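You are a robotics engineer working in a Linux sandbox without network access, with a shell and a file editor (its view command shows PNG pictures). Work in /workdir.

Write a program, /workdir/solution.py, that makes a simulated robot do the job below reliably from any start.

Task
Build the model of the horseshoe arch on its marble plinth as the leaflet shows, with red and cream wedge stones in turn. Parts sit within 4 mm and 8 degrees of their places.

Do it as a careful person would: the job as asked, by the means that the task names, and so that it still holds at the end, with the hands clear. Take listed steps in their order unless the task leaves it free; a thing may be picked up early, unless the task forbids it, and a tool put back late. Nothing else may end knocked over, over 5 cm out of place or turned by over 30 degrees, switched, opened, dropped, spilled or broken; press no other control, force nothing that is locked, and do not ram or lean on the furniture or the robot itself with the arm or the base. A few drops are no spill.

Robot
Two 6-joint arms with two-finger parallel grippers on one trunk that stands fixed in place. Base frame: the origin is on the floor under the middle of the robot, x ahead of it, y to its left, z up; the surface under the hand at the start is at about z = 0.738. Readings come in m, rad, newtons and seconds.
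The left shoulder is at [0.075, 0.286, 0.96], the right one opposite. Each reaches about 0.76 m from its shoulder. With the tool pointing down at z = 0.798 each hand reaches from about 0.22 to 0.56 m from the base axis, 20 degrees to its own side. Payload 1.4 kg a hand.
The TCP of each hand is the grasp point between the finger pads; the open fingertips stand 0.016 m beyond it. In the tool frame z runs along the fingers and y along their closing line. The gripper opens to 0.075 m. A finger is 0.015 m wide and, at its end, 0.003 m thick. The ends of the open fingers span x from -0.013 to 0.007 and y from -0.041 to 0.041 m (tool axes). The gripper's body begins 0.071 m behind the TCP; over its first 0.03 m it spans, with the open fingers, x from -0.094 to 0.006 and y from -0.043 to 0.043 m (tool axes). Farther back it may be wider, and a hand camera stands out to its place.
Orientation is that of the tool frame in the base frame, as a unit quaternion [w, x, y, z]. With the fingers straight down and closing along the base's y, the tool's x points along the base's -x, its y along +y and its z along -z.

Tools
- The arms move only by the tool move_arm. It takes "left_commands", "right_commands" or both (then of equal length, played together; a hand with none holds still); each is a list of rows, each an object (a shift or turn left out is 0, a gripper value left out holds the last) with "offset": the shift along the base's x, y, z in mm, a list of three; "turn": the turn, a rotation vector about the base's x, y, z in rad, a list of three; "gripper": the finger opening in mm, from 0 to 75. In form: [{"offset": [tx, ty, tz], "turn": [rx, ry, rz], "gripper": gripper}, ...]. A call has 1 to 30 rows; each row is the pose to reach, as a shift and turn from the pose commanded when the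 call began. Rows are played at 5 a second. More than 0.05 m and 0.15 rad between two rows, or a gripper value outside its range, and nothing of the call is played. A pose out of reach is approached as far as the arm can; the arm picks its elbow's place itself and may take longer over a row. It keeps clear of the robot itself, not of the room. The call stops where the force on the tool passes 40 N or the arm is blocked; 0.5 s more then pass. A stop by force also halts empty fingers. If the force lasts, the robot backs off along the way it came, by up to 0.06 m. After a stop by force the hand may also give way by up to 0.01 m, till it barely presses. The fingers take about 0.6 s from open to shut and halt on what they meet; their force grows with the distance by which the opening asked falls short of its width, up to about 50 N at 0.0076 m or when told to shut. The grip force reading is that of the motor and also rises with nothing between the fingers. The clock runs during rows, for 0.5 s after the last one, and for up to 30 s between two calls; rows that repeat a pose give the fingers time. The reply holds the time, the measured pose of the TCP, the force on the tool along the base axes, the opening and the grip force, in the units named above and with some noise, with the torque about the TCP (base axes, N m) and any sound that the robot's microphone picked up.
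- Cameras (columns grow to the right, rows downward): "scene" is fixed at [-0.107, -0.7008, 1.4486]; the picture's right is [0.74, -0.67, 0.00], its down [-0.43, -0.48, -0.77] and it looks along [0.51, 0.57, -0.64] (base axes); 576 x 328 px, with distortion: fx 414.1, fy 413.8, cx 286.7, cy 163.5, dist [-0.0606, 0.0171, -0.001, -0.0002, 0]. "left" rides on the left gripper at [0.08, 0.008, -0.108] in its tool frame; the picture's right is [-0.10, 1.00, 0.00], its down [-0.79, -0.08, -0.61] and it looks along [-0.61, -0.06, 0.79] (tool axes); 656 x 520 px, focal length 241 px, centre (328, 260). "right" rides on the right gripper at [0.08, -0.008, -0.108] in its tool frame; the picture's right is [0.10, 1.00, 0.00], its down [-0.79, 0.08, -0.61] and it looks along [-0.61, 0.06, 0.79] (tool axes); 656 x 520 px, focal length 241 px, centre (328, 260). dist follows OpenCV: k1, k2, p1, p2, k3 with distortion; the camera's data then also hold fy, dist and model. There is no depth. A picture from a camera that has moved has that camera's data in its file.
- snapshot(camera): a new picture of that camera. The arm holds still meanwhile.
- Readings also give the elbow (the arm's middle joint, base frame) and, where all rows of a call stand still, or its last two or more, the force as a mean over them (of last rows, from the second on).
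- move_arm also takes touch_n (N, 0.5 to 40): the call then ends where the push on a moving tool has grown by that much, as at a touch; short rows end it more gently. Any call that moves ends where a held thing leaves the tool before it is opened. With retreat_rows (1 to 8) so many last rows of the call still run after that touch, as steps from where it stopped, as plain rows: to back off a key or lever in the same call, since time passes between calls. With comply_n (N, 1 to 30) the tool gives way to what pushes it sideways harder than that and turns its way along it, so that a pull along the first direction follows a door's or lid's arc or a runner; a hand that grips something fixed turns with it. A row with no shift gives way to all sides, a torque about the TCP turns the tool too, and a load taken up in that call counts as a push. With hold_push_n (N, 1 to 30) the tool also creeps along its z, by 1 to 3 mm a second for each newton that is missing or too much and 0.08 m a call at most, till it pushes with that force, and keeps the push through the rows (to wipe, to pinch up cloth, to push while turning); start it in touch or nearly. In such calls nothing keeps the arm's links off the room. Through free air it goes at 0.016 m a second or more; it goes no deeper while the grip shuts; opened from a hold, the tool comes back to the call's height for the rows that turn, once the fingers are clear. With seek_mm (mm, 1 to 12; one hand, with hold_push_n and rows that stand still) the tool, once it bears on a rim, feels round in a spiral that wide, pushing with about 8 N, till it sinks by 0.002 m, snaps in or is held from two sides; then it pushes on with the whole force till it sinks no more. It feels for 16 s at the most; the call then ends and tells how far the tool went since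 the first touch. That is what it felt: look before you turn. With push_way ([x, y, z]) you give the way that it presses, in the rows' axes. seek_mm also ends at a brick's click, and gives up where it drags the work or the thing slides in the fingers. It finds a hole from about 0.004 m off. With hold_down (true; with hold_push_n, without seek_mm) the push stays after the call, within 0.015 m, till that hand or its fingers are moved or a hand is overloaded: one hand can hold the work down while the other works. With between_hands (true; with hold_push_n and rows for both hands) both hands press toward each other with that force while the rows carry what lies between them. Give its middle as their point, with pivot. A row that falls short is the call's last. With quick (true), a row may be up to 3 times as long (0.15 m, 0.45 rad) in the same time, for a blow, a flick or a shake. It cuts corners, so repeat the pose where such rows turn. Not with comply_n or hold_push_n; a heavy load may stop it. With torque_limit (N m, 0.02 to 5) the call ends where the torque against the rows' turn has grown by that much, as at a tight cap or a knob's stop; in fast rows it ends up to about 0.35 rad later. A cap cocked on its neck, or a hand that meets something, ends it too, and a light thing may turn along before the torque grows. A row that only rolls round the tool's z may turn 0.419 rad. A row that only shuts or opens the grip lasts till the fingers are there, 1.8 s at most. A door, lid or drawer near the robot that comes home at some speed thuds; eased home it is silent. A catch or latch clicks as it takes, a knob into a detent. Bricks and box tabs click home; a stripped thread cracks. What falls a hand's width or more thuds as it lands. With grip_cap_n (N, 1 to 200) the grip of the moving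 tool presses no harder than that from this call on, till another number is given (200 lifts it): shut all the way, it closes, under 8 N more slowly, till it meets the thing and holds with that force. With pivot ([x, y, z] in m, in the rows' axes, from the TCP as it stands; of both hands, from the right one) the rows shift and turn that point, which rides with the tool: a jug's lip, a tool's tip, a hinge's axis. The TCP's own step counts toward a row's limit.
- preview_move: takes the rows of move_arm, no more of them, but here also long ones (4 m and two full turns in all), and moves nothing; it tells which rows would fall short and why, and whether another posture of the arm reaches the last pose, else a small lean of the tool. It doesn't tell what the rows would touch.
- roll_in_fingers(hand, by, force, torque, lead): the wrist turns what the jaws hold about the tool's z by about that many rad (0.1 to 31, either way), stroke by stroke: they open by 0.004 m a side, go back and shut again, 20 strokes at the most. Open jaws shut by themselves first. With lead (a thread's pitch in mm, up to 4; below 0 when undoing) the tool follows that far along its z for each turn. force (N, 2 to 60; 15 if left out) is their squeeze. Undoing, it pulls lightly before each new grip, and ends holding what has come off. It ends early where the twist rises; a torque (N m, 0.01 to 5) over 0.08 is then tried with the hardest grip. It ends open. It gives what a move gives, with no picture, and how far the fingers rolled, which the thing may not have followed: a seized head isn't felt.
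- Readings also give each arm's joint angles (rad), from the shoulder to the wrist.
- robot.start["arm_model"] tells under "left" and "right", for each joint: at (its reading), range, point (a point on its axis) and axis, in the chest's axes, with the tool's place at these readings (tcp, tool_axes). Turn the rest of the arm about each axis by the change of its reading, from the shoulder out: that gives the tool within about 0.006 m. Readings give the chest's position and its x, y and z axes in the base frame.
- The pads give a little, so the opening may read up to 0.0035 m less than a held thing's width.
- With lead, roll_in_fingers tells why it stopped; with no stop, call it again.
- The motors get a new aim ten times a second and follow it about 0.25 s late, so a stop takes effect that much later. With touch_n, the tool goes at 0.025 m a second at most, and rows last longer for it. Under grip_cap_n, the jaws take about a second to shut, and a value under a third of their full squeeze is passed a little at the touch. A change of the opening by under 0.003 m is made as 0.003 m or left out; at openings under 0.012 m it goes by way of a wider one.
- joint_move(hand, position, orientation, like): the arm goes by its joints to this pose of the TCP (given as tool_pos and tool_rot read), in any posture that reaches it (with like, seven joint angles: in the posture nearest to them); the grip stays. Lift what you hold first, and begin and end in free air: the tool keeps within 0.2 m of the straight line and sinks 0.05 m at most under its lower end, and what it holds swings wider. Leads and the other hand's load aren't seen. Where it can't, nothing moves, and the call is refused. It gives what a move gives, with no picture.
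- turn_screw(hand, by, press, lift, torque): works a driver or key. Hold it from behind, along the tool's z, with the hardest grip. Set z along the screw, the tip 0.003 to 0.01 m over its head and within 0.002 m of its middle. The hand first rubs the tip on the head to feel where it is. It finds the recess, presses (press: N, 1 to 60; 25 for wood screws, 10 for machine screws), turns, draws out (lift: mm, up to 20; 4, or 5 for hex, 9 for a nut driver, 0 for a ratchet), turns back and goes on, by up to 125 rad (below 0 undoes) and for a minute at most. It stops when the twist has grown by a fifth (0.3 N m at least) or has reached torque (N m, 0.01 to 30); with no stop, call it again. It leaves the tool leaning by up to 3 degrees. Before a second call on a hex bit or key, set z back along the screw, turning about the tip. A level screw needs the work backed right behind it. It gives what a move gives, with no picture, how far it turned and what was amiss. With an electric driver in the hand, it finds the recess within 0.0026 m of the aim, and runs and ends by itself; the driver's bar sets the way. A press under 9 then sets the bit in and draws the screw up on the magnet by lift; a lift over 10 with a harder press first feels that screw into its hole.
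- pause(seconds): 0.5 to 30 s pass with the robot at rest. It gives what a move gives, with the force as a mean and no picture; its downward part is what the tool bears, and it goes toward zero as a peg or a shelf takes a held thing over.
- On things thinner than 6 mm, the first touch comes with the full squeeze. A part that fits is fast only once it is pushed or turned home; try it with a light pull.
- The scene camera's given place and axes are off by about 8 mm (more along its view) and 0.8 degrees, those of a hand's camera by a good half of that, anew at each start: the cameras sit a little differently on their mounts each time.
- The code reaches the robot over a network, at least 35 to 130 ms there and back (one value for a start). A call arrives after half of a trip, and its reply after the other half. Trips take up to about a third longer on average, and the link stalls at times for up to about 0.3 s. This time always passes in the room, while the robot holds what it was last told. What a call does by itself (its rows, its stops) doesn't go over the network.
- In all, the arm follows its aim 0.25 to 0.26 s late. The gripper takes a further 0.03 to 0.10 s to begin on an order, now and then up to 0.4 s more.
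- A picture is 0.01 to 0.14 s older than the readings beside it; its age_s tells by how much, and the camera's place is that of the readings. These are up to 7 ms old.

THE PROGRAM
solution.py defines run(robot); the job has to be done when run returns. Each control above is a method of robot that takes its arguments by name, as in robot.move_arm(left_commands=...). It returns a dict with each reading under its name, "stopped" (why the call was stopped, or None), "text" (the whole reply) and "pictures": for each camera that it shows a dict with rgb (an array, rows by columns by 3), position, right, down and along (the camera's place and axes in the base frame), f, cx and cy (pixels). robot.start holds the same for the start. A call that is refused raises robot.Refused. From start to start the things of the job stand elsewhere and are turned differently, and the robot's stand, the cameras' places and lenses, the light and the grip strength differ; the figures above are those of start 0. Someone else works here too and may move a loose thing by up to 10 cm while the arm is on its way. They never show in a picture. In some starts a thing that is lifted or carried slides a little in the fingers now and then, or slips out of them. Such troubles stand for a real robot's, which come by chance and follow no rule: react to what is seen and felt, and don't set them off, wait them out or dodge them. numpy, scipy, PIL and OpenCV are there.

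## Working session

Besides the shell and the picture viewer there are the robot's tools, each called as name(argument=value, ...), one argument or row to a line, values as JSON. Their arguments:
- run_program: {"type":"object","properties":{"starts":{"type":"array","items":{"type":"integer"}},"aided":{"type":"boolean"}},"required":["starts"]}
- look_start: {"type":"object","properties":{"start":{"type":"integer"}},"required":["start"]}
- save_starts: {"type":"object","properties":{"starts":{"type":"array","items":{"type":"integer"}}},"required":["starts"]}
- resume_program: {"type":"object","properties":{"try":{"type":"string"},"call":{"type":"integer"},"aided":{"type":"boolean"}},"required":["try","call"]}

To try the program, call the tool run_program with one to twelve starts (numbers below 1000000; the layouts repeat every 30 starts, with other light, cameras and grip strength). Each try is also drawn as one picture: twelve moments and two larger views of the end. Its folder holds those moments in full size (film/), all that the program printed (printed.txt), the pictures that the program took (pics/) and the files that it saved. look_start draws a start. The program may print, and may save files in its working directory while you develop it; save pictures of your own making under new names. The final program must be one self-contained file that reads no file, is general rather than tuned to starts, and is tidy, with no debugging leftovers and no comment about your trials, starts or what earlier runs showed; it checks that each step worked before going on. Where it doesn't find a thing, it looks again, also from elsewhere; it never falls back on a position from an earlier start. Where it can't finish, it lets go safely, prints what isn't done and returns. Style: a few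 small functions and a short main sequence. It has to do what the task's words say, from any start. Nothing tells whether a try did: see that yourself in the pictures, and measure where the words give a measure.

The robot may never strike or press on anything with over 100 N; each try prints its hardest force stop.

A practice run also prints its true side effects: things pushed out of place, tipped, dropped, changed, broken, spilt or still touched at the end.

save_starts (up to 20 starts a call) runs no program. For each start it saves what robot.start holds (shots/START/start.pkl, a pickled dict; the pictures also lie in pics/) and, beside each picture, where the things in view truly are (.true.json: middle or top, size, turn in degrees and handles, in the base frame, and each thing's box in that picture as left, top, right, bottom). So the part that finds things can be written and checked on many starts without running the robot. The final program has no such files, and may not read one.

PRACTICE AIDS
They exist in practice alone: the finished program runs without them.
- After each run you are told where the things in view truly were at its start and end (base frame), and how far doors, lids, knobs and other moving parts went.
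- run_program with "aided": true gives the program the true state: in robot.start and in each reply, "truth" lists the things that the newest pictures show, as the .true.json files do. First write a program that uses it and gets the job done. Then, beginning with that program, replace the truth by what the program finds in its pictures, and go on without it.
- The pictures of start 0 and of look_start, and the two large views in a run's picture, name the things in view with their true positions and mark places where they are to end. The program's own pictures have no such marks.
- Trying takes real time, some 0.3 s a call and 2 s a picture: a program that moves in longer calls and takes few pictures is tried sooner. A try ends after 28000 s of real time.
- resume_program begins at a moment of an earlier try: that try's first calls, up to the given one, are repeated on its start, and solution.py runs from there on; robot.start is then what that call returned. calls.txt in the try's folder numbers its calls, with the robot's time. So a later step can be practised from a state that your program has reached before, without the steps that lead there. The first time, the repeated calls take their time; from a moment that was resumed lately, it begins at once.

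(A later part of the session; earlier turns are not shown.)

```bash
cd /workdir/dev && cat src/40_finding.py
```

```text
# ---------------------------------------------------------------- finding things

GOOD_MATCH, FAIR_MATCH = 0.57, 0.42
FACES = {PLINTH: (PLINTH_TOP * MM * Z / 2, 0 * Y), LEAFLET: ((-0.0217, 0, 0.1353), -np.pi / 3 * Y)}
ON_TABLE = np.array([1, 1, 0, 0, 0, 20])  # a doubt, in mm and mrad


def rim(kind, T, gap):
    """Points just inside and just outside the large face of the plinth or the leaflet."""
    plane = pose(*FACES[kind])
    a = np.arange(28) * 2 * np.pi / 28
    square = np.c_[np.cos(a), np.sin(a), 0 * a]
    square /= np.abs(square).max(1, keepdims=True)
    half = np.abs(apply(inv(plane), kind.shape.points)).max(0)
    return [apply(T @ plane, square * (half + step)) for step in (-gap, gap)]


def has_colour(view, redness, kind, T):
    """Whether a part's colour fits a map of redness, in which covered pixels are NaN."""
    inside = apply(T, 0.6 * kind.shape.skin[::4] + 0.4 * kind.shape.middle)
    redness = sample(redness, view.project(inside[None]), outside=np.nan)
    agrees = redness > 0.46 if kind.colour == "red" else redness < 0.38
    return agrees.sum() > 0.4 * np.isfinite(redness).sum()


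class Finder:
    """Looks in one picture for things that stand on the table and are not known yet."""

    def __init__(self, view, known):
        self.view, self.blinds, self.redness = view, [], view.redness.copy()
        sizes = np.array([norm(view.slopes[0] * c + view.slopes[1] * s, axis=2)
                          for c, s in np.float32(spins(Z, 8, np.pi)[:, :2, 0])])
        sizes = (sizes - np.roll(sizes, 4, 0)).clip(min=0) ** 2
        self.edges = np.array([[cv2.dilate(size / (size + 25), np.ones((width, width))) for size in sizes]
                               for width in (3, 7)])  # for small and for large outlines
        for shape, T in view.arm.blinds() + [(thing.kind.shape, thing.pose()) for thing in known]:
            self.cover(shape, T)

    def cover(self, shape, T):
        """Takes what a known shape hides out of the search."""
        self.blinds.append((shape, inv(T)))
        covered = np.zeros(self.redness.shape, np.uint8)
        for piece in shape.pieces:
            corners = np.int32(self.view.project(apply(T, piece)).clip(-9999, 9999))
            cv2.fillConvexPoly(covered, cv2.convexHull(corners), 1)
        covered = cv2.dilate(covered, np.ones((5, 5))) > 0
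        self.redness[covered], self.edges[..., covered] = np.nan, 0.3

    def redness_at(self, points):
        return sample(self.redness, self.view.project(points), outside=np.nan)

    def refine(self, kind, T, sigma, stages):
        """Fits a pose to the edges; gives the match, the pose and the share that is in sight."""
        middle = apply(T, kind.shape.middle)
        blinds = [(shape, back) for shape, back in self.blinds if shape.hides(
            apply(back, self.view.eye), apply(back, middle[None]), kind.shape.radius)[0]]
        twists = np.eye(6)
        twists[:3, 3:] = np.cross(middle, np.eye(3)).T
        for reaches in stages:
            pixels, normals, flow, share = self.view.outline(kind.shape, T, blinds, 140)
            if len(pixels) < 20:
                return 0, T, 0
            z, _, support = self.view.fit(pixels, normals, flow @ twists * sigma * 1e-3, 0.3, np.zeros(6), reaches)
            shift, turn = (z * sigma * 1e-3).reshape(2, 3)
            T = pose(middle + shift, turn) @ pose(-middle) @ T
        return match(normals, support) / kind.clearness, T, share

    def large_thing(self, kind, poses, shifts, sigma):
        """The best fit of the plinth or the leaflet among the shifted poses, or None."""
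        guesses = []
        for T in poses:
            inner, outer = (self.redness_at(p + shifts[:, None]) for p in rim(kind, T, 16 * MM))
            contrast = np.tanh((outer - inner).clip(min=0) / 0.2) * np.clip((0.45 - inner) / 0.15, 0, 1)
            scores = np.nan_to_num(contrast, nan=0.3).mean(1)
            guesses += [(scores[i], moved(T, shifts[i])) for i in np.argsort(-scores)[:2]]
        guesses.sort(key=lambda guess: -guess[0])
        fits = [self.refine(kind, T, sigma, [(8, 6, 4), (4, 3, 2), (2, 1, 1)]) for _, T in guesses[:10]]
        fits = [fit for fit in fits if fit[0] > GOOD_MATCH and fit[2] > (0.6 if kind is PLINTH else 0.4)]
        return max(fits, key=lambda fit: fit[0])[1] if fits else None

    def blobs(self, cells):
        """Colours and places of the spots that differ from the table; cells is a 2-D grid."""
        redness = np.where(self.view.within_range(cells), self.redness_at(cells), np.float32("nan"))
        disc = cv2.getStructuringElement(cv2.MORPH_ELLIPSE, (19, 19))
        table = cv2.morphologyEx(np.nan_to_num(redness), cv2.MORPH_CLOSE, disc)
        table = cv2.morphologyEx(table, cv2.MORPH_OPEN, disc)
        spots = {"teal": redness < -0.17,
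                 "pale": (redness < table - 0.07) & (redness < 0.36) & (table > 0.15),
                 "red": (redness > table + 0.06) & (redness > 0.48)}
        for colour, spot in spots.items():
            depth = cv2.GaussianBlur(cv2.distanceTransform(np.uint8(spot), cv2.DIST_L2, 5), (0, 0), 1)
            peaks = (depth > 1.2) & (depth == cv2.dilate(depth, np.ones((7, 7))))
            for i in np.argsort(-depth[peaks])[:20]:
                yield colour, cells[peaks][i]

    def slide(self, kind, T, edges):
        """Slides a pose over the table to where most edges agree with it."""
        pixels, normals, flow, _ = self.view.outline(kind.shape, T, [], 60)
        if len(pixels) < 20:
            return 0, T
        reach = max(0.03, kind.shape.radius * 0.9)
        shifts = grid(span(reach, reach / 10), span(reach, reach / 10), [0])
        u, v = np.rint(pixels[..., None] + flow[..., :3] @ shifts.T).astype(int).transpose(1, 0, 2)
        way = np.rint(np.arctan2(normals[:, 1], normals[:, 0]) * 8 / np.pi).astype(int)[:, None] % 8
        scores = edges.take(np.ravel_multi_index((way, v, u), edges.shape, "clip")).mean(0)
        return scores.max(), moved(T, shifts[scores.argmax()])

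    def looks_like(self, kind, T):
        """Whether the colour fits, and whether a cream stone's top is bright and has no bore."""
        if kind is CREAM:
            height = T[2, 3] - apply(T, kind.shape.corners)[:, 2].min()
            top = grid(span(7 * MM, MM), span(7 * MM, MM), [height]) + T[:3, 3]
            light = sample(self.view.light, self.view.project(top[None]))
            if light.min() < 0.6 * max(np.median(light), 1):
                return False
        return has_colour(self.view, self.redness, kind, T)

    def fits(self, kind, rest, place):
        """Fits of a part that lies in this way near the place, as (match, kind, pose, share in sight)."""
        ray = place - self.view.eye
        middle = place + ray * (apply(rest, kind.shape.middle)[2] - place[2]) / ray[2]
        large = int(kind.shape.radius * self.view.f / norm(ray) > 30)
        headings = spins(Z, 1 if kind.round and abs(rest[2, 2]) > 0.9 else 24)
        guesses = [self.slide(kind, T, self.edges[large]) for T in pose(middle * (1, 1, 0)) @ headings @ rest]
        for score, T in sorted(guesses, key=lambda guess: -guess[0])[:8]:
            if score > 0.36:
                score, T, share = self.refine(kind, T, 8 * ON_TABLE, [(8, 6, 4)] * large + [(3, 2, 2), (1.5, 1, 1)])
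                if self.looks_like(kind, T):
                    yield score * share ** 0.3 * (1 if rest is kind.rests[0] else 0.92), kind, T, share

    def part(self, place, lyings):
        """The best fit of the kinds in their resting poses; a fair fit gives the place for a second round."""
        best = (0, None, None, 0)
        for _ in range(2):
            fits = [fit for kind, rest in lyings for fit in self.fits(kind, rest, place)]
            best = max([best, *fits], key=lambda fit: fit[0])
            if best[0] < FAIR_MATCH:
                break
            place = apply(best[2], best[1].shape.middle)
        return best


class World:
    """The things on the table, kept up to date by every picture."""

    def __init__(self):
        self.belief = Belief()
        self.plinth = self.leaflet = self.cells = None
        self.parts, self.expected = [], dict(STOCK)
        self.ground, self.reserved = [], []  # where the table is known to be, and is to be kept free
        self.lost_at = []
        self.upset = False  # whether parts may lie otherwise than they were laid out

    def things(self):
        return [thing for thing in (self.plinth, self.leaflet) if thing] + self.parts

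    def standing(self):
        return [thing for thing in self.things() if thing.parent in (None, self.plinth)]

    def loose(self, kind=None):
        return [part for part in self.parts if not part.parent and kind in (None, part.kind)]

    def missing(self):
        return [kind for kind, count in self.expected.items()
                if sum(part.kind is kind and part.confirmed() for part in self.parts) < count]

    def forget(self, part):
        if part.confirmed():
            self.lost_at.append(part.middle())
        self.parts.remove(part)
        self.belief.release(part.slot)

    def lose(self, parts, why):
        for part in parts:
            self.forget(part)
        self.upset = True
        raise Setback(f"the {parts[0].kind.name} {why}")

    def hidden(self, point, eye):
        before = point + 0.025 * unit(eye - point)
        return any(thing.kind.shape.hides(apply(back, eye), apply(back, [before]), 0)[0]
                   for thing in self.standing() if norm(thing.middle() - point) > 0.07
                   for back in [inv(thing.pose())])

    def outlines(self, view, things, root):
        """For each thing in sight: pixels, normals, flow for the whitened errors, and weights."""
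        view.refresh()
        shapes = [(thing, thing.kind.shape, inv(thing.pose())) for thing in self.things()]
        hand = [(shape, inv(T)) for shape, T in view.arm.blinds()]
        camera, outlines = view.arm.camera.motion(), {}
        for thing in things:
            blinds = hand + [(shape, back) for other, shape, back in shapes if other is not thing]
            large = thing.kind.shape.radius > 0.06
            pixels, normals, flow, thing.share = view.outline(
                thing.kind.shape, thing.pose(), [] if thing.kind is OPEN_HAND else blinds, 220 if large else 90)
            if len(pixels) >= 15:
                weights = np.full(len(pixels), 0.08 if thing.kind is LEAFLET else 0.25)
                outlines[thing] = pixels, normals, flow @ ((thing.motion() - camera) @ root), weights
        return outlines

    def align(self, view, things):
        """Fits the things to the picture together, and learns from those that match."""
        before, root = self.belief.mean.copy(), self.belief.root()
        z = information = None
        for thing in things:
            thing.match = None
        for reaches in ((3, 2, 1.5, 1), (1, 1)):
            outlines = self.outlines(view, things, root)
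            if outlines and z is None:
                z = view.search(*map(np.concatenate, zip(*outlines.values())))
                self.belief.mean = before + root @ z
                outlines = self.outlines(view, things, root) if z.any() else outlines
            if not outlines:
                self.belief.mean = before
                return view.refresh()
            pixels, normals, flow, weights = map(np.concatenate, zip(*outlines.values()))
            z, information, support = view.fit(pixels - flow @ z, normals, flow, weights, z, reaches)
            self.belief.mean = before + root @ z
            for thing, (_, normals, _, _) in outlines.items():
                thing.match = match(normals, support[:len(normals)]) / thing.kind.clearness
                support = support[len(normals):]
            things = [thing for thing in outlines if thing.match > FAIR_MATCH]
            if view.arm.rough() and np.average([thing.match for thing in outlines],
                                               weights=[len(o[0]) for o in outlines.values()]) < 0.52:
                things = []
        self.belief.cov = root @ np.linalg.solve(information, root.T)
        view.refresh()
        for thing in things:
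            if thing.match > GOOD_MATCH and thing.share > 0.5:
                thing.seen_from.append(view.eye)

    def realign(self, view, thing, *doubts):
        """Fits a thing where it is believed to be or, if that is clearly better, with one of the doubts."""
        before, fits = (self.belief.mean, self.belief.cov), []
        for doubt, handicap in zip((0, *doubts), (0, 0.15, 0.25)):
            self.belief.mean, self.belief.cov = (array.copy() for array in before)
            self.belief.loosen(thing.slot, doubt)
            self.align(view, [thing])
            fits.append((max(thing.match or 0, FAIR_MATCH) - handicap, thing.match, self.belief.mean, self.belief.cov))
            if fits[-1][0] > 0.8 or not thing.share:
                break
        _, thing.match, self.belief.mean, self.belief.cov = max(fits, key=lambda fit: fit[0])
        view.refresh()

    def find_plinth(self, view):
        """Finds the plinth at first, or again after it was moved; its x points to the robot's right."""
        centre, reach = (self.plinth.middle(), (0.13, 0.13)) if self.plinth else ((0.52, 0), (0.22, 0.62))
        poses = pose((*centre[:2], TABLE), -np.pi * Z) @ spins(Z, 30, np.pi)
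        shifts = grid(span(reach[0], 0.012), span(reach[1], 0.012), [0])
        rough = view.arm.rough()
        sigma = 20 * ON_TABLE + rough * np.array([0, 0, 15, 50, 50, 0])
        others = [thing for thing in self.things() if self.plinth not in (thing, thing.parent)]
        T = Finder(view, [] if rough else others).large_thing(PLINTH, poses, shifts, sigma)
        if T is None or self.plinth and rough:
            return
        if self.plinth and T[:3, 0] @ self.plinth.pose()[:3, 0] < 0:
            T = T @ PLINTH.likes[1]
        ray = T[:3, 3] - view.eye
        level = pose(view.eye + ray * (TABLE - view.eye[2]) / ray[2], np.arctan2(T[1, 0], T[0, 0]) * Z)
        if self.plinth:
            self.plinth.attach(None, level, 3 * ON_TABLE)
        else:
            self.plinth = Thing(self.belief, PLINTH, level, (40, 40, 0, 0, 0, 100))
            across, along = span(0.72, 0.004), span(0.38, 0.004)
            self.cells = apply(level, grid(across, along, [0.014])).reshape(len(across), -1, 3)
        self.align(view, [self.plinth])

    def find_leaflet(self, view):
        behind = self.plinth.pose() @ pose(0.3 * Y, np.pi / 2 * Z)
        shifts = grid(span(0.16, 0.012), span(0.36, 0.012), [0]) @ behind[:3, :3].T
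        poses = behind @ pose(turn=np.outer(span(0.36, 0.06), Z))
        T = Finder(view, self.things()).large_thing(
            LEAFLET, poses, shifts, np.array([20, 20, 1, 4, 4, 100]))
        if T is not None:
            level = pose((*T[:2, 3], TABLE), np.arctan2(T[1, 0], T[0, 0]) * Z)
            self.leaflet = self.leaflet or Thing(self.belief, LEAFLET, level, 0)
            self.leaflet.attach(None, level, (5, 5, 0.5, 2, 2, 20))
            self.align(view, [self.leaflet])

    def find_parts(self, view, doubted):
        """Tells anew what the doubted parts are, and adds the parts that were not known."""
        finder = Finder(view, [thing for thing in self.things() if thing not in doubted])
        blobs = list(finder.blobs(self.cells))
        for part in doubted:
            if all(norm((place - part.middle())[:2]) > part.kind.shape.radius for _, place in blobs) \
                    or not part.confirmed():
                if part.match < FAIR_MATCH:
                    self.forget(part)
        for colour, place in blobs:
            self.identify(finder, place, [(kind, rest) for kind in STOCK if kind.colour == colour
                                          for rest in (kind.rests if self.upset else kind.rests[:1])])

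    def find_on_plinth(self, view):
        """Looks for lost parts that have fallen onto the plinth."""
        finder = Finder(view, self.parts)
        places = apply(self.plinth.pose(), grid(span(0.1, 0.05), (-0.022, 0.022), [0.036]))
        for place in places[view.within_range(places, 0.8)]:
            self.identify(finder, place, [(kind, moved(rest, PLINTH_TOP * MM * Z))
                                          for kind in self.missing() for rest in kind.rests])

    def identify(self, finder, place, lyings):
        """Adds the part that lies at the place in one of these ways, if there is one."""
        if np.isfinite(finder.redness_at(place[None, None])) and len(self.belief.free) > 1:
            score, kind, T, share = finder.part(place, lyings)
            if score > GOOD_MATCH and share > 0.7:
                part = self.enter(kind, T, score)
                part.judged_from = norm(place - finder.view.eye)
                self.align(finder.view, [part])
                finder.cover(part.kind.shape, part.pose())

    def enter(self, kind, T, score):
        """Notes a part that was found, unless what was thought to be there fits as well."""
        there = [old for old in self.loose() if norm((old.middle() - apply(T, kind.shape.middle))[:2]) < 0.022]
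        for old in there:
            if (old.match or 0) > score - 0.03:
                return old
            if old.kind is kind and kind.offset(old.pose(), T)[1] < 0.15:
                old.attach(None, moved(old.pose(), (T - old.pose())[:3, 3]), 3 * ON_TABLE)
                return old
        part = Thing(self.belief, kind, T, 6 * ON_TABLE)
        for old in there:
            part.seen_from += old.seen_from
            self.forget(old)
        self.parts.append(part)
        return part

    def observe(self, arm, picture):
        """Brings everything that stands on the table up to date with a new picture."""
        arm.note_picture(picture)
        view = View(picture, arm)
        if arm.width > OPEN - 0.5 * MM and len(arm.outline.seen_from) < 6:
            self.align(view, [arm.outline])
        for thing in self.standing():
            self.belief.loosen(thing.slot, 0.06 * thing.seat.doubts[0] if thing.seat else (0.05, 0.05, 0, 0, 0, 0.4))
        self.align(view, self.standing())
        if self.plinth and self.plinth.amiss() and not arm.rough():
            self.realign(view, self.plinth, 5 * ON_TABLE)
        if not self.plinth or self.plinth.share > 0.25 and (self.plinth.match or 0) < 0.5:
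            self.find_plinth(view)
        if not self.plinth or arm.rough():
            return view
        if not self.leaflet or self.leaflet.amiss():
            self.find_leaflet(view)
        doubted = [part for part in self.loose()
                   if part.match is not None and part.share > 0.8 and view.within_range(part.middle(), 0.85)
                   and (part.match < FAIR_MATCH or norm(part.middle() - view.eye) < 0.65 * part.judged_from)]
        if self.upset and self.missing():
            self.find_on_plinth(view)
            doubted = [part for part in doubted if part in self.parts]
        if doubted or self.missing():
            self.find_parts(view, doubted)
        return view
```

```bash
cd /workdir/dev && cat src/50_planning.py
```

```text
# ---------------------------------------------------------------- planning

GAPE = 14 * MM  # how much wider than a part the fingers open
HOVER = 0.04
TRANSFER_COST = 3
PLATFORM = skin(box((-100, 145), (-430, 430), (790, 870)).reshape(-1, 3), 0.02)
HAND_BALLS = np.array([(x, y, -83, 12) for x in (-83, -64, -44, -24, -5) for y in (-40, -20, 0, 20, 40)]
                      + [(x, 0, -73, 3) for x in range(-92, 5, 5)]
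                      + [(-44, 0, z, 34) for z in (-115, -145, -175)]
                      + [(x, 0, -124, 12) for x in (0, 20, 40, 60)]
                      + [(86, y, -117, 19) for y in (-20, 0, 20)]) * MM
SIGHT = np.linspace((0.08, 0, -0.108), PINCH, 30)[4:-4]  # the line from the camera to the fingertips


def finger_balls(width, opening):
    """Points (x, y, z, radius) on the fingers in all places from one opening to the other."""
    corners = np.roll(FINGER_SIDE, 1, 0)[:7] * MM
    line = np.concatenate([np.linspace(a, b, int(norm(b - a) / (4 * MM)) + 1, endpoint=False)
                           for a, b in zip(corners, corners[1:])])
    x, z, thick = line[(line[:, 1] > -0.016) | (np.arange(len(line)) % 2 == 0)].T
    layers = np.linspace(width / 2 + 0 * thick, opening / 2 + thick, 3)
    return np.concatenate([np.c_[x, s * y, z, 2 * MM * (z < -0.016)] for y in layers for s in (1, -1)])


def arm_balls(links):
    """Centres and radii of balls round the forearm and the wrist."""
    places = {2: [(-0.03, 0, 0), (-0.06, 0, 0.06), (-0.06, 0, 0.11), (-0.06, 0, 0.16), (-0.06, 0, 0.2)],
              3: [(0, 0, 0), (-0.04, 0, 0.035), (-0.062, 0, WRIST)]}
    centres = np.concatenate([apply(links[:, i], points) for i, points in places.items()], 1)
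    return centres, np.full(centres.shape[1], 0.044)


def leeway(q):
    return np.minimum(q - LOWEST, HIGHEST - q).min(-1)


def surface(things):
    return np.concatenate([PLATFORM] + [apply(thing.pose(), thing.kind.shape.skin) for thing in things])


def arm_surface(arm):
    links = arm.links_now()
    centres = np.r_[arm_balls(links[None])[0][0], apply(links[-1], HAND_BALLS[:, :3]), links[:, :3, 3]]
    return (centres[:, None] + 0.05 * unit(RANDOM.normal(size=(60, 3)))).reshape(-1, 3)


class Room:
    """What an arm must not touch: the table, and surfaces given as points."""

    def __init__(self, *surfaces):
        self.tree = cKDTree(np.concatenate(surfaces), leafsize=32)

    def clearance(self, links, balls, enough):
        """For each posture, the gap between the room and the arm with these balls on its tool.

        Where the tool is the only link given, only the hand is checked.
        """
        gap = np.full(len(links), float(enough))
        hand = [HAND_BALLS[-10:], HAND_BALLS[25:-10], HAND_BALLS[:25], balls[::5], balls]
        for group in [None] * (links.shape[1] > 1) + hand:
            for some in np.array_split(np.flatnonzero(gap > 0), len(gap) // 500 + 1):
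                centres, radii = arm_balls(links[some]) if group is None else (
                    apply(links[some, -1], group[:, :3]), group[:, 3])
                distance = self.tree.query(centres, eps=0.03, distance_upper_bound=enough + radii.max())[0]
                height = (centres[..., 2] - TABLE) * np.where(radii > 0, 1, 2.2)  # fingertips may go lower
                gap[some] = np.minimum(gap[some], (np.minimum(distance, height) - radii).min(1))
        return gap.clip(min=0)

    def blinds(self, tools):
        """For each tool pose, whether the room keeps the camera from seeing the fingertips."""
        return np.isfinite(self.tree.query(apply(tools, SIGHT), distance_upper_bound=3 * MM)[0]).any(1)


def route(arm, room, start, goal, balls):
    """Joint postures from start to goal, by way of a raised posture near each, or None."""
    def raised(q):
        T = arm.links(q)[-1]
        inward = unit((arm.socket - T)[:3, 3] * (1, 1, 0))
        shifts = grid([0.03, 0.07, 0.12, 0.18, 0.25, 0.32], [0, 0.12]) @ [Z, inward]
        return [q, *arm.joints_for(moved(T, shifts)).clip(LOWEST + 0.08, HIGHEST - 0.08)]

    def leg(a, b):
        ends = link_poses(arm.side, np.array([a, b]))
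        length = norm(ends[0, -1, :3, 3] - ends[1, -1, :3, 3]) + 0.1 * norm(b - a)
        gap = room.clearance(arm.links(np.linspace(a, b, int(length / 0.012) + 2)), balls, 0.035)
        floor = np.clip(min(gap[0] if a is start else 1, gap[-1] if b is goal else 1) - 1.5 * MM, None, 8 * MM)
        return length * (1 + 25 * np.mean((1 - gap / 0.035) ** 2)) if gap.min() > floor else np.inf

    best = (np.inf, None)
    firsts, lasts = [(leg(start, a), a) for a in raised(start)], [(leg(b, goal), b) for b in raised(goal)]
    for (up, a), (down, b) in sorted(product(firsts, lasts), key=lambda pair: pair[0][0] + pair[1][0]):
        if up + down + 0.2 * norm(b - a) < best[0]:
            best = min(best, (up + leg(a, b) + down, [start, a, b, goal]), key=lambda way: way[0])
    return best[1]


class Station:
    """A pose at which a part is taken or left, with the cost of each arm and grasp there.

    The shifts lead in from free air.  The owner is the part that is taken, or the seat.  A wide
    station is turned against its part, which the fingers turn square as they shut from wide open.
    """

    def __init__(self, kind, T, arms, room, shifts=(HOVER * Z, 0 * Z), cost=0, owner=None, wide=False):
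        self.kind, self.pose, self.arms, self.room = kind, T, arms, room
        self.shifts, self.owner, self.wide, self.checked = np.array(shifts), owner, wide, False
        tools = T @ kind.likes @ kind.grasps[:, None]
        usable = tools[..., 2, 2] < -0.2
        if isinstance(owner, Seat):
            usable = (tools[..., 2, 2] < 0.3) & (kind.costs[:, None] < 2)
        self.costs = np.full((len(arms), *usable.shape), np.inf, np.float32)
        for costs, arm in zip(self.costs, arms):
            q = arm.joints_for(self.path(tools[usable]))
            free = leeway(q).min(0)
            costs[usable] = np.where(free > 0.04, 2 * np.exp(-free.clip(0) / 0.1), np.inf)
            costs[usable] += (0.6 / q[..., 2].min(0)) ** 4  # a stretched arm is unsteady
            for failed in arm.failures:
                costs += 2 * np.exp(-(((tools - failed) * (3, 3, 3, 30)) ** 2).sum((2, 3)))
        tilt = np.arccos(-tools[..., 2, 2].clip(-1, 1))
        self.costs += cost + TRANSFER_COST / 2 + kind.costs[:, None] + 0.4 * tilt ** 2

    def path(self, tools):
        return tools + (pose(self.shifts) - np.eye(4))[:, None]

    def check(self):
        """Adds what it costs to come near other things."""
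        for (costs, arm), width in product(zip(self.costs, self.arms), set(self.kind.widths)):
            grasp, like = np.nonzero(np.isfinite(costs) & (self.kind.widths == width)[:, None])
            if len(grasp) and not self.checked:
                q = arm.joints_for(self.path(self.pose @ self.kind.likes[like] @ self.kind.grasps[grasp]))
                links = arm.base.pose() @ link_poses(arm.side, q.reshape(-1, 6))
                balls = finger_balls(OPEN, OPEN) if self.wide else finger_balls(width, width + GAPE)
                gap = self.room.clearance(links, balls, 12 * MM).reshape(q.shape[:2]).min(0)
                costs[grasp, like] += np.where(gap > 2.5 * MM, 2.5 * (1 - gap / (12 * MM)) ** 3, np.inf)
                if isinstance(self.owner, Seat) and not self.kind.round:
                    costs[grasp, like] += 1.5 * self.room.blinds(links[-len(grasp):, -1])
        self.checked = True
        return self

    def hold(self, choice):
        """The arm, the tool's pose in the part's frame, and the width, for a choice of grasp."""
        arm, grasp = np.unravel_index(choice, self.costs.shape[:2])
        like = self.kind.likes[self.costs[arm, grasp].argmin()]
        return self.arms[arm], like @ self.kind.grasps[grasp], self.kind.widths[grasp]


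def cheapest_chain(layers):
    """The cheapest way through one station of each layer, as cost, stations and grasps."""
    if not all(layers):
        return np.inf, [], []
    tables = {id(layer): np.array([station.costs.min(2).ravel() for station in layer]) for layer in layers}
    while True:
        total, trail = np.zeros(len(layers[0])), []
        for before, after in zip(layers, layers[1:]):
            taken = total[:, None] + tables[id(before)]
            left = taken.min(0) + tables[id(after)]
            total = left.min(1)
            trail.append((taken.argmin(0), left.argmin(1)))
        if np.isinf(total.min()):
            return np.inf, [], []
        picks, choices = [total.argmin()], []
        for origin, choice in reversed(trail):
            choices.insert(0, choice[picks[0]])
            picks.insert(0, origin[choices[0]])
        if all(layer[i].checked for layer, i in zip(layers, picks)):
            return total.min(), [layer[i] for layer, i in zip(layers, picks)], choices
        for layer, i in zip(layers, picks):
            if not layer[i].checked:
                layer[i].check()
                tables[id(layer)][i] = layer[i].costs.min(2).ravel()


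def free_spots(world, kind, points):
    """Roomy places on the table, among those over which the things were laid out."""
    cells = world.cells[::3, ::3].reshape(-1, 3)
    x, y, _ = apply(inv(world.plinth.pose()), cells).T
    cells = cells[y < np.abs(x) - 0.2, :2]
    sides = ConvexHull(world.ground).equations
    inside = -(cells @ sides[:, :2].T + sides[:, 2]).max(1)
    taken = np.concatenate([points, *world.reserved])[::3, :2]
    room = np.minimum(cKDTree(taken).query(cells)[0], np.where(inside > 0, inside + 0.05, 0))
    spots = []
    while len(spots) < 20 and room.max() > np.abs(kind.shape.corners[:, :2]).max() + 0.016:
        spots.append(np.r_[cells[room.argmax()], 0])
        room[norm(cells - spots[-1][:2], axis=1) < 0.06] = 0
    return spots


def stops_for(world, arms, kind, rests, gap):
    """Stations at which a part can be let go over the table, by that gap, in one of the resting poses."""
    points = surface(world.standing())
    room = Room(points)
    return [Station(kind, pose(spot) @ heading @ rest, arms, room, (HOVER * Z, gap * Z), min(i, 1))
            for spot in free_spots(world, kind, points) for i, rest in enumerate(rests)
            for heading in spins(Z, 1 if kind.round and abs(rest[2, 2]) > 0.9 else 12)]


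def sources_for(arms, part, others):
    """Stations at which a part can be taken from the table among these surfaces."""
    T, middle = part.pose(), part.middle()
    stations = [Station(part.kind, T, arms, Room(others), owner=part)]
    if not part.kind.round and stations[0].check().costs.min() > 4.5:
        room = Room(others, surface([part]))
        stations += [Station(part.kind, pose(middle, turn * Z) @ pose(-middle) @ T, arms, room,
                             cost=1 + 6 * abs(turn), owner=part, wide=True) for turn in span(0.6, 0.15) if turn]
    return stations


def source_in_hand(arms, part):
    """The station of a part that a hand holds already."""
    kind = part.kind.held_by(inv(part.relative()), part.parent.width)
    station = Station(kind, part.pose(), arms, None, owner=part)
    station.costs[:], station.checked = np.inf, True
    station.costs[arms.index(part.parent), -1] = 0
    return station


def plan_transfer(world, arms, parts, seats):
    """The stations and grasps by which one of the parts gets to a seat, or with no seats aside."""
    sources, axes = [], world.plinth.pose()[:3, :3].T
    for part in parts:
        others = surface(thing for thing in world.standing() if thing is not part)
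        if part.parent in arms:
            sources.append(source_in_hand(arms, part))
        elif part.parent:
            sources += [Station(part.kind, part.pose(), arms, Room(others), (shifts - shifts[-1]) @ axes, owner=part)
                        for shifts, _ in part.seat.ways[:1]]
        else:
            sources += sources_for(arms, part, others)
    kind, room = sources[0].kind, Room(surface(t for t in world.standing() if not t.parent or t not in parts))
    goals = [Station(kind, world.plinth.pose() @ seat.local, arms, room, shifts @ axes, cost, seat)
             for seat in seats for shifts, cost in seat.ways]
    best = cheapest_chain([sources, goals])
    usual = kind.rests[:2 if kind in STONES else 1]
    for rests, gap in ((usual, 0.5 * MM), (kind.rests[:kind.steady] if world.upset else usual, 4 * MM)):
        stops = []
        for count in (1, 2, 3):
            if best[0] > (count + 1.5) * TRANSFER_COST:
                stops = stops or stops_for(world, arms, kind, rests, gap)
                layers = [sources] + [stops] * count + [goals] * bool(seats)
                best = min(best, cheapest_chain(layers), key=lambda plan: plan[0])
        if best[1]:
            break
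    return best[1:]


def cost_to_take(arms, part, others):
    return min(station.check().costs.min() for station in sources_for(arms, part, others))


def blockers(world, arms, part):
    """Loose parts that have to go before this one can be taken."""
    staying = [thing for thing in world.standing() if thing not in world.loose()]
    going = []
    if np.isfinite(cost_to_take(arms, part, surface(staying))):
        for other in sorted(world.loose(), key=lambda other: -norm(other.middle() - part.middle()))[:-1]:
            far = norm(other.middle() - part.middle()) > 0.3
            free = far or np.isfinite(cost_to_take(arms, part, surface(staying + [other])))
            (staying if free else going).append(other)
    return going


def free_grasps(steps):
    """For each seat from the springers on, the tool poses that the model itself leaves free."""
    ground = pose((1, 0, TABLE))
    built, result = [apply(ground, PLINTH.shape.skin)], []
    for step in steps:
        room = Room(*built)
        for seat in step:
            kind = seat.kind
            built.append(apply(ground @ seat.local, kind.shape.skin))
            if not kind.round:
                tools = (seat.local @ kind.likes @ kind.grasps[kind.costs < 1.2, None]).reshape(-1, 4, 4)
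                tools = tools + (pose(seat.ways[-1][0]) - np.eye(4))[:, None]
                balls = finger_balls(kind.widths[0], kind.widths[0] + GAPE)
                gap = room.clearance(ground @ tools[-1, :, None], balls, 4 * MM)
                result.append(tools[0, (gap > 3 * MM) & (tools[0, :, 2, 2] < 0.3)])
    return result


def sweep(start, goal):
    """Points of the table that the plinth passes over between two poses."""
    slab = PLINTH.shape.skin[PLINTH.shape.skin[:, 2] < 2 * MM][::3]
    return np.linspace(apply(start, slab), apply(goal, slab), 5)[1:].reshape(-1, 3)


def plan_stand(world, arms, grasps):
    """A nearby pose in which the arms reach all seats of the plinth, or None if it may stay."""
    def awkwardness(T):
        return sum(8 / (0.1 + sum((leeway(arm.joints_for(T @ tools)) > 0.07).sum() for arm in arms)) ** 1.5
                   for tools in grasps)

    now = world.plinth.pose()
    best = (awkwardness(now) - 1.5, None)
    if best[0] > 0:
        leaflet = cKDTree(surface([world.leaflet])[:, :2])
        for x, y, turn in grid(span(0.042, 0.0105), span(0.042, 0.021), span(0.36, 0.06)):
            T = moved(now, (x, y, 0), turn * Z)
            if x < 0.005 and np.hypot(x, y) < 0.043 and leaflet.query(sweep(now, T)[:, :2])[0].min() > 0.008:
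                cost = awkwardness(T) + abs(turn) + 5 * abs(y) + 0.4 * len(in_the_way(world, sweep(now, T)))
                best = min(best, (cost, T), key=lambda stand: stand[0])
    return best[1]


def in_the_way(world, points):
    tree = cKDTree(points[:, :2])
    return [part for part in world.loose()
            if tree.query(apply(part.pose(), part.kind.shape.corners)[:, :2])[0].min() < 0.012]


def viewpoint(world, arms, point, used, ideal=None):
    """An arm and a tool pose that show the point, not from where it was looked at before.

    The camera comes near the ideal place; with none it looks down from a forearm's length.
    """
    room, best = Room(surface(world.standing())), (np.inf, None, None)
    for arm in arms:
        turn, radius, z = grid(span(0.9, 0.15), np.arange(0.14, 0.56, 0.04), (1, 1.05, 1.1, 1.15)).T
        outward = pose(turn=np.outer(turn, Z))[:, :3, :3] @ unit((point - arm.socket[:3, 3]) * (1, 1, 0))
        eyes = arm.socket[:3, 3] * (1, 1, 0) + outward * radius[:, None] + np.outer(z, Z)
        rays = unit(point - eyes)
        right = unit(np.cross(Z + outward * 0.7, rays))
        cameras = pose(eyes)
        cameras[:, :3, :3] = np.stack([right, np.cross(rays, right), rays], 2)
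        tools = cameras @ pose(turn=-0.36 * X) @ inv(arm.mount)
        q = arm.joints_for(tools)
        costs = 0.08 * norm(q - arm.q, axis=1) + (3 * np.abs(norm(point - eyes, axis=1) - 0.36) + rays[:, 2]
                                                  if ideal is None else 6 * norm(eyes - ideal, axis=1))
        for eye in used:
            costs += np.exp(-(norm(eyes - eye, axis=1) / 0.13) ** 2)
        safe = (tools[:, 2, 3] > 0.92) if world.leaflet else (tools[:, 2, 3] > 1.03) & (radius < 0.31)
        costs[~safe | (leeway(q) < 0.1) | (eyes[:, 0] < 0.18)] = np.inf
        for i in np.argsort(costs):
            if costs[i] < best[0] and not world.hidden(point, eyes[i]) and room.clearance(
                    arm.links(q[i])[None], finger_balls(OPEN, OPEN), 0.05) >= 0.05:
                best = (costs[i], arm, tools[i])
    return best[1:]
```

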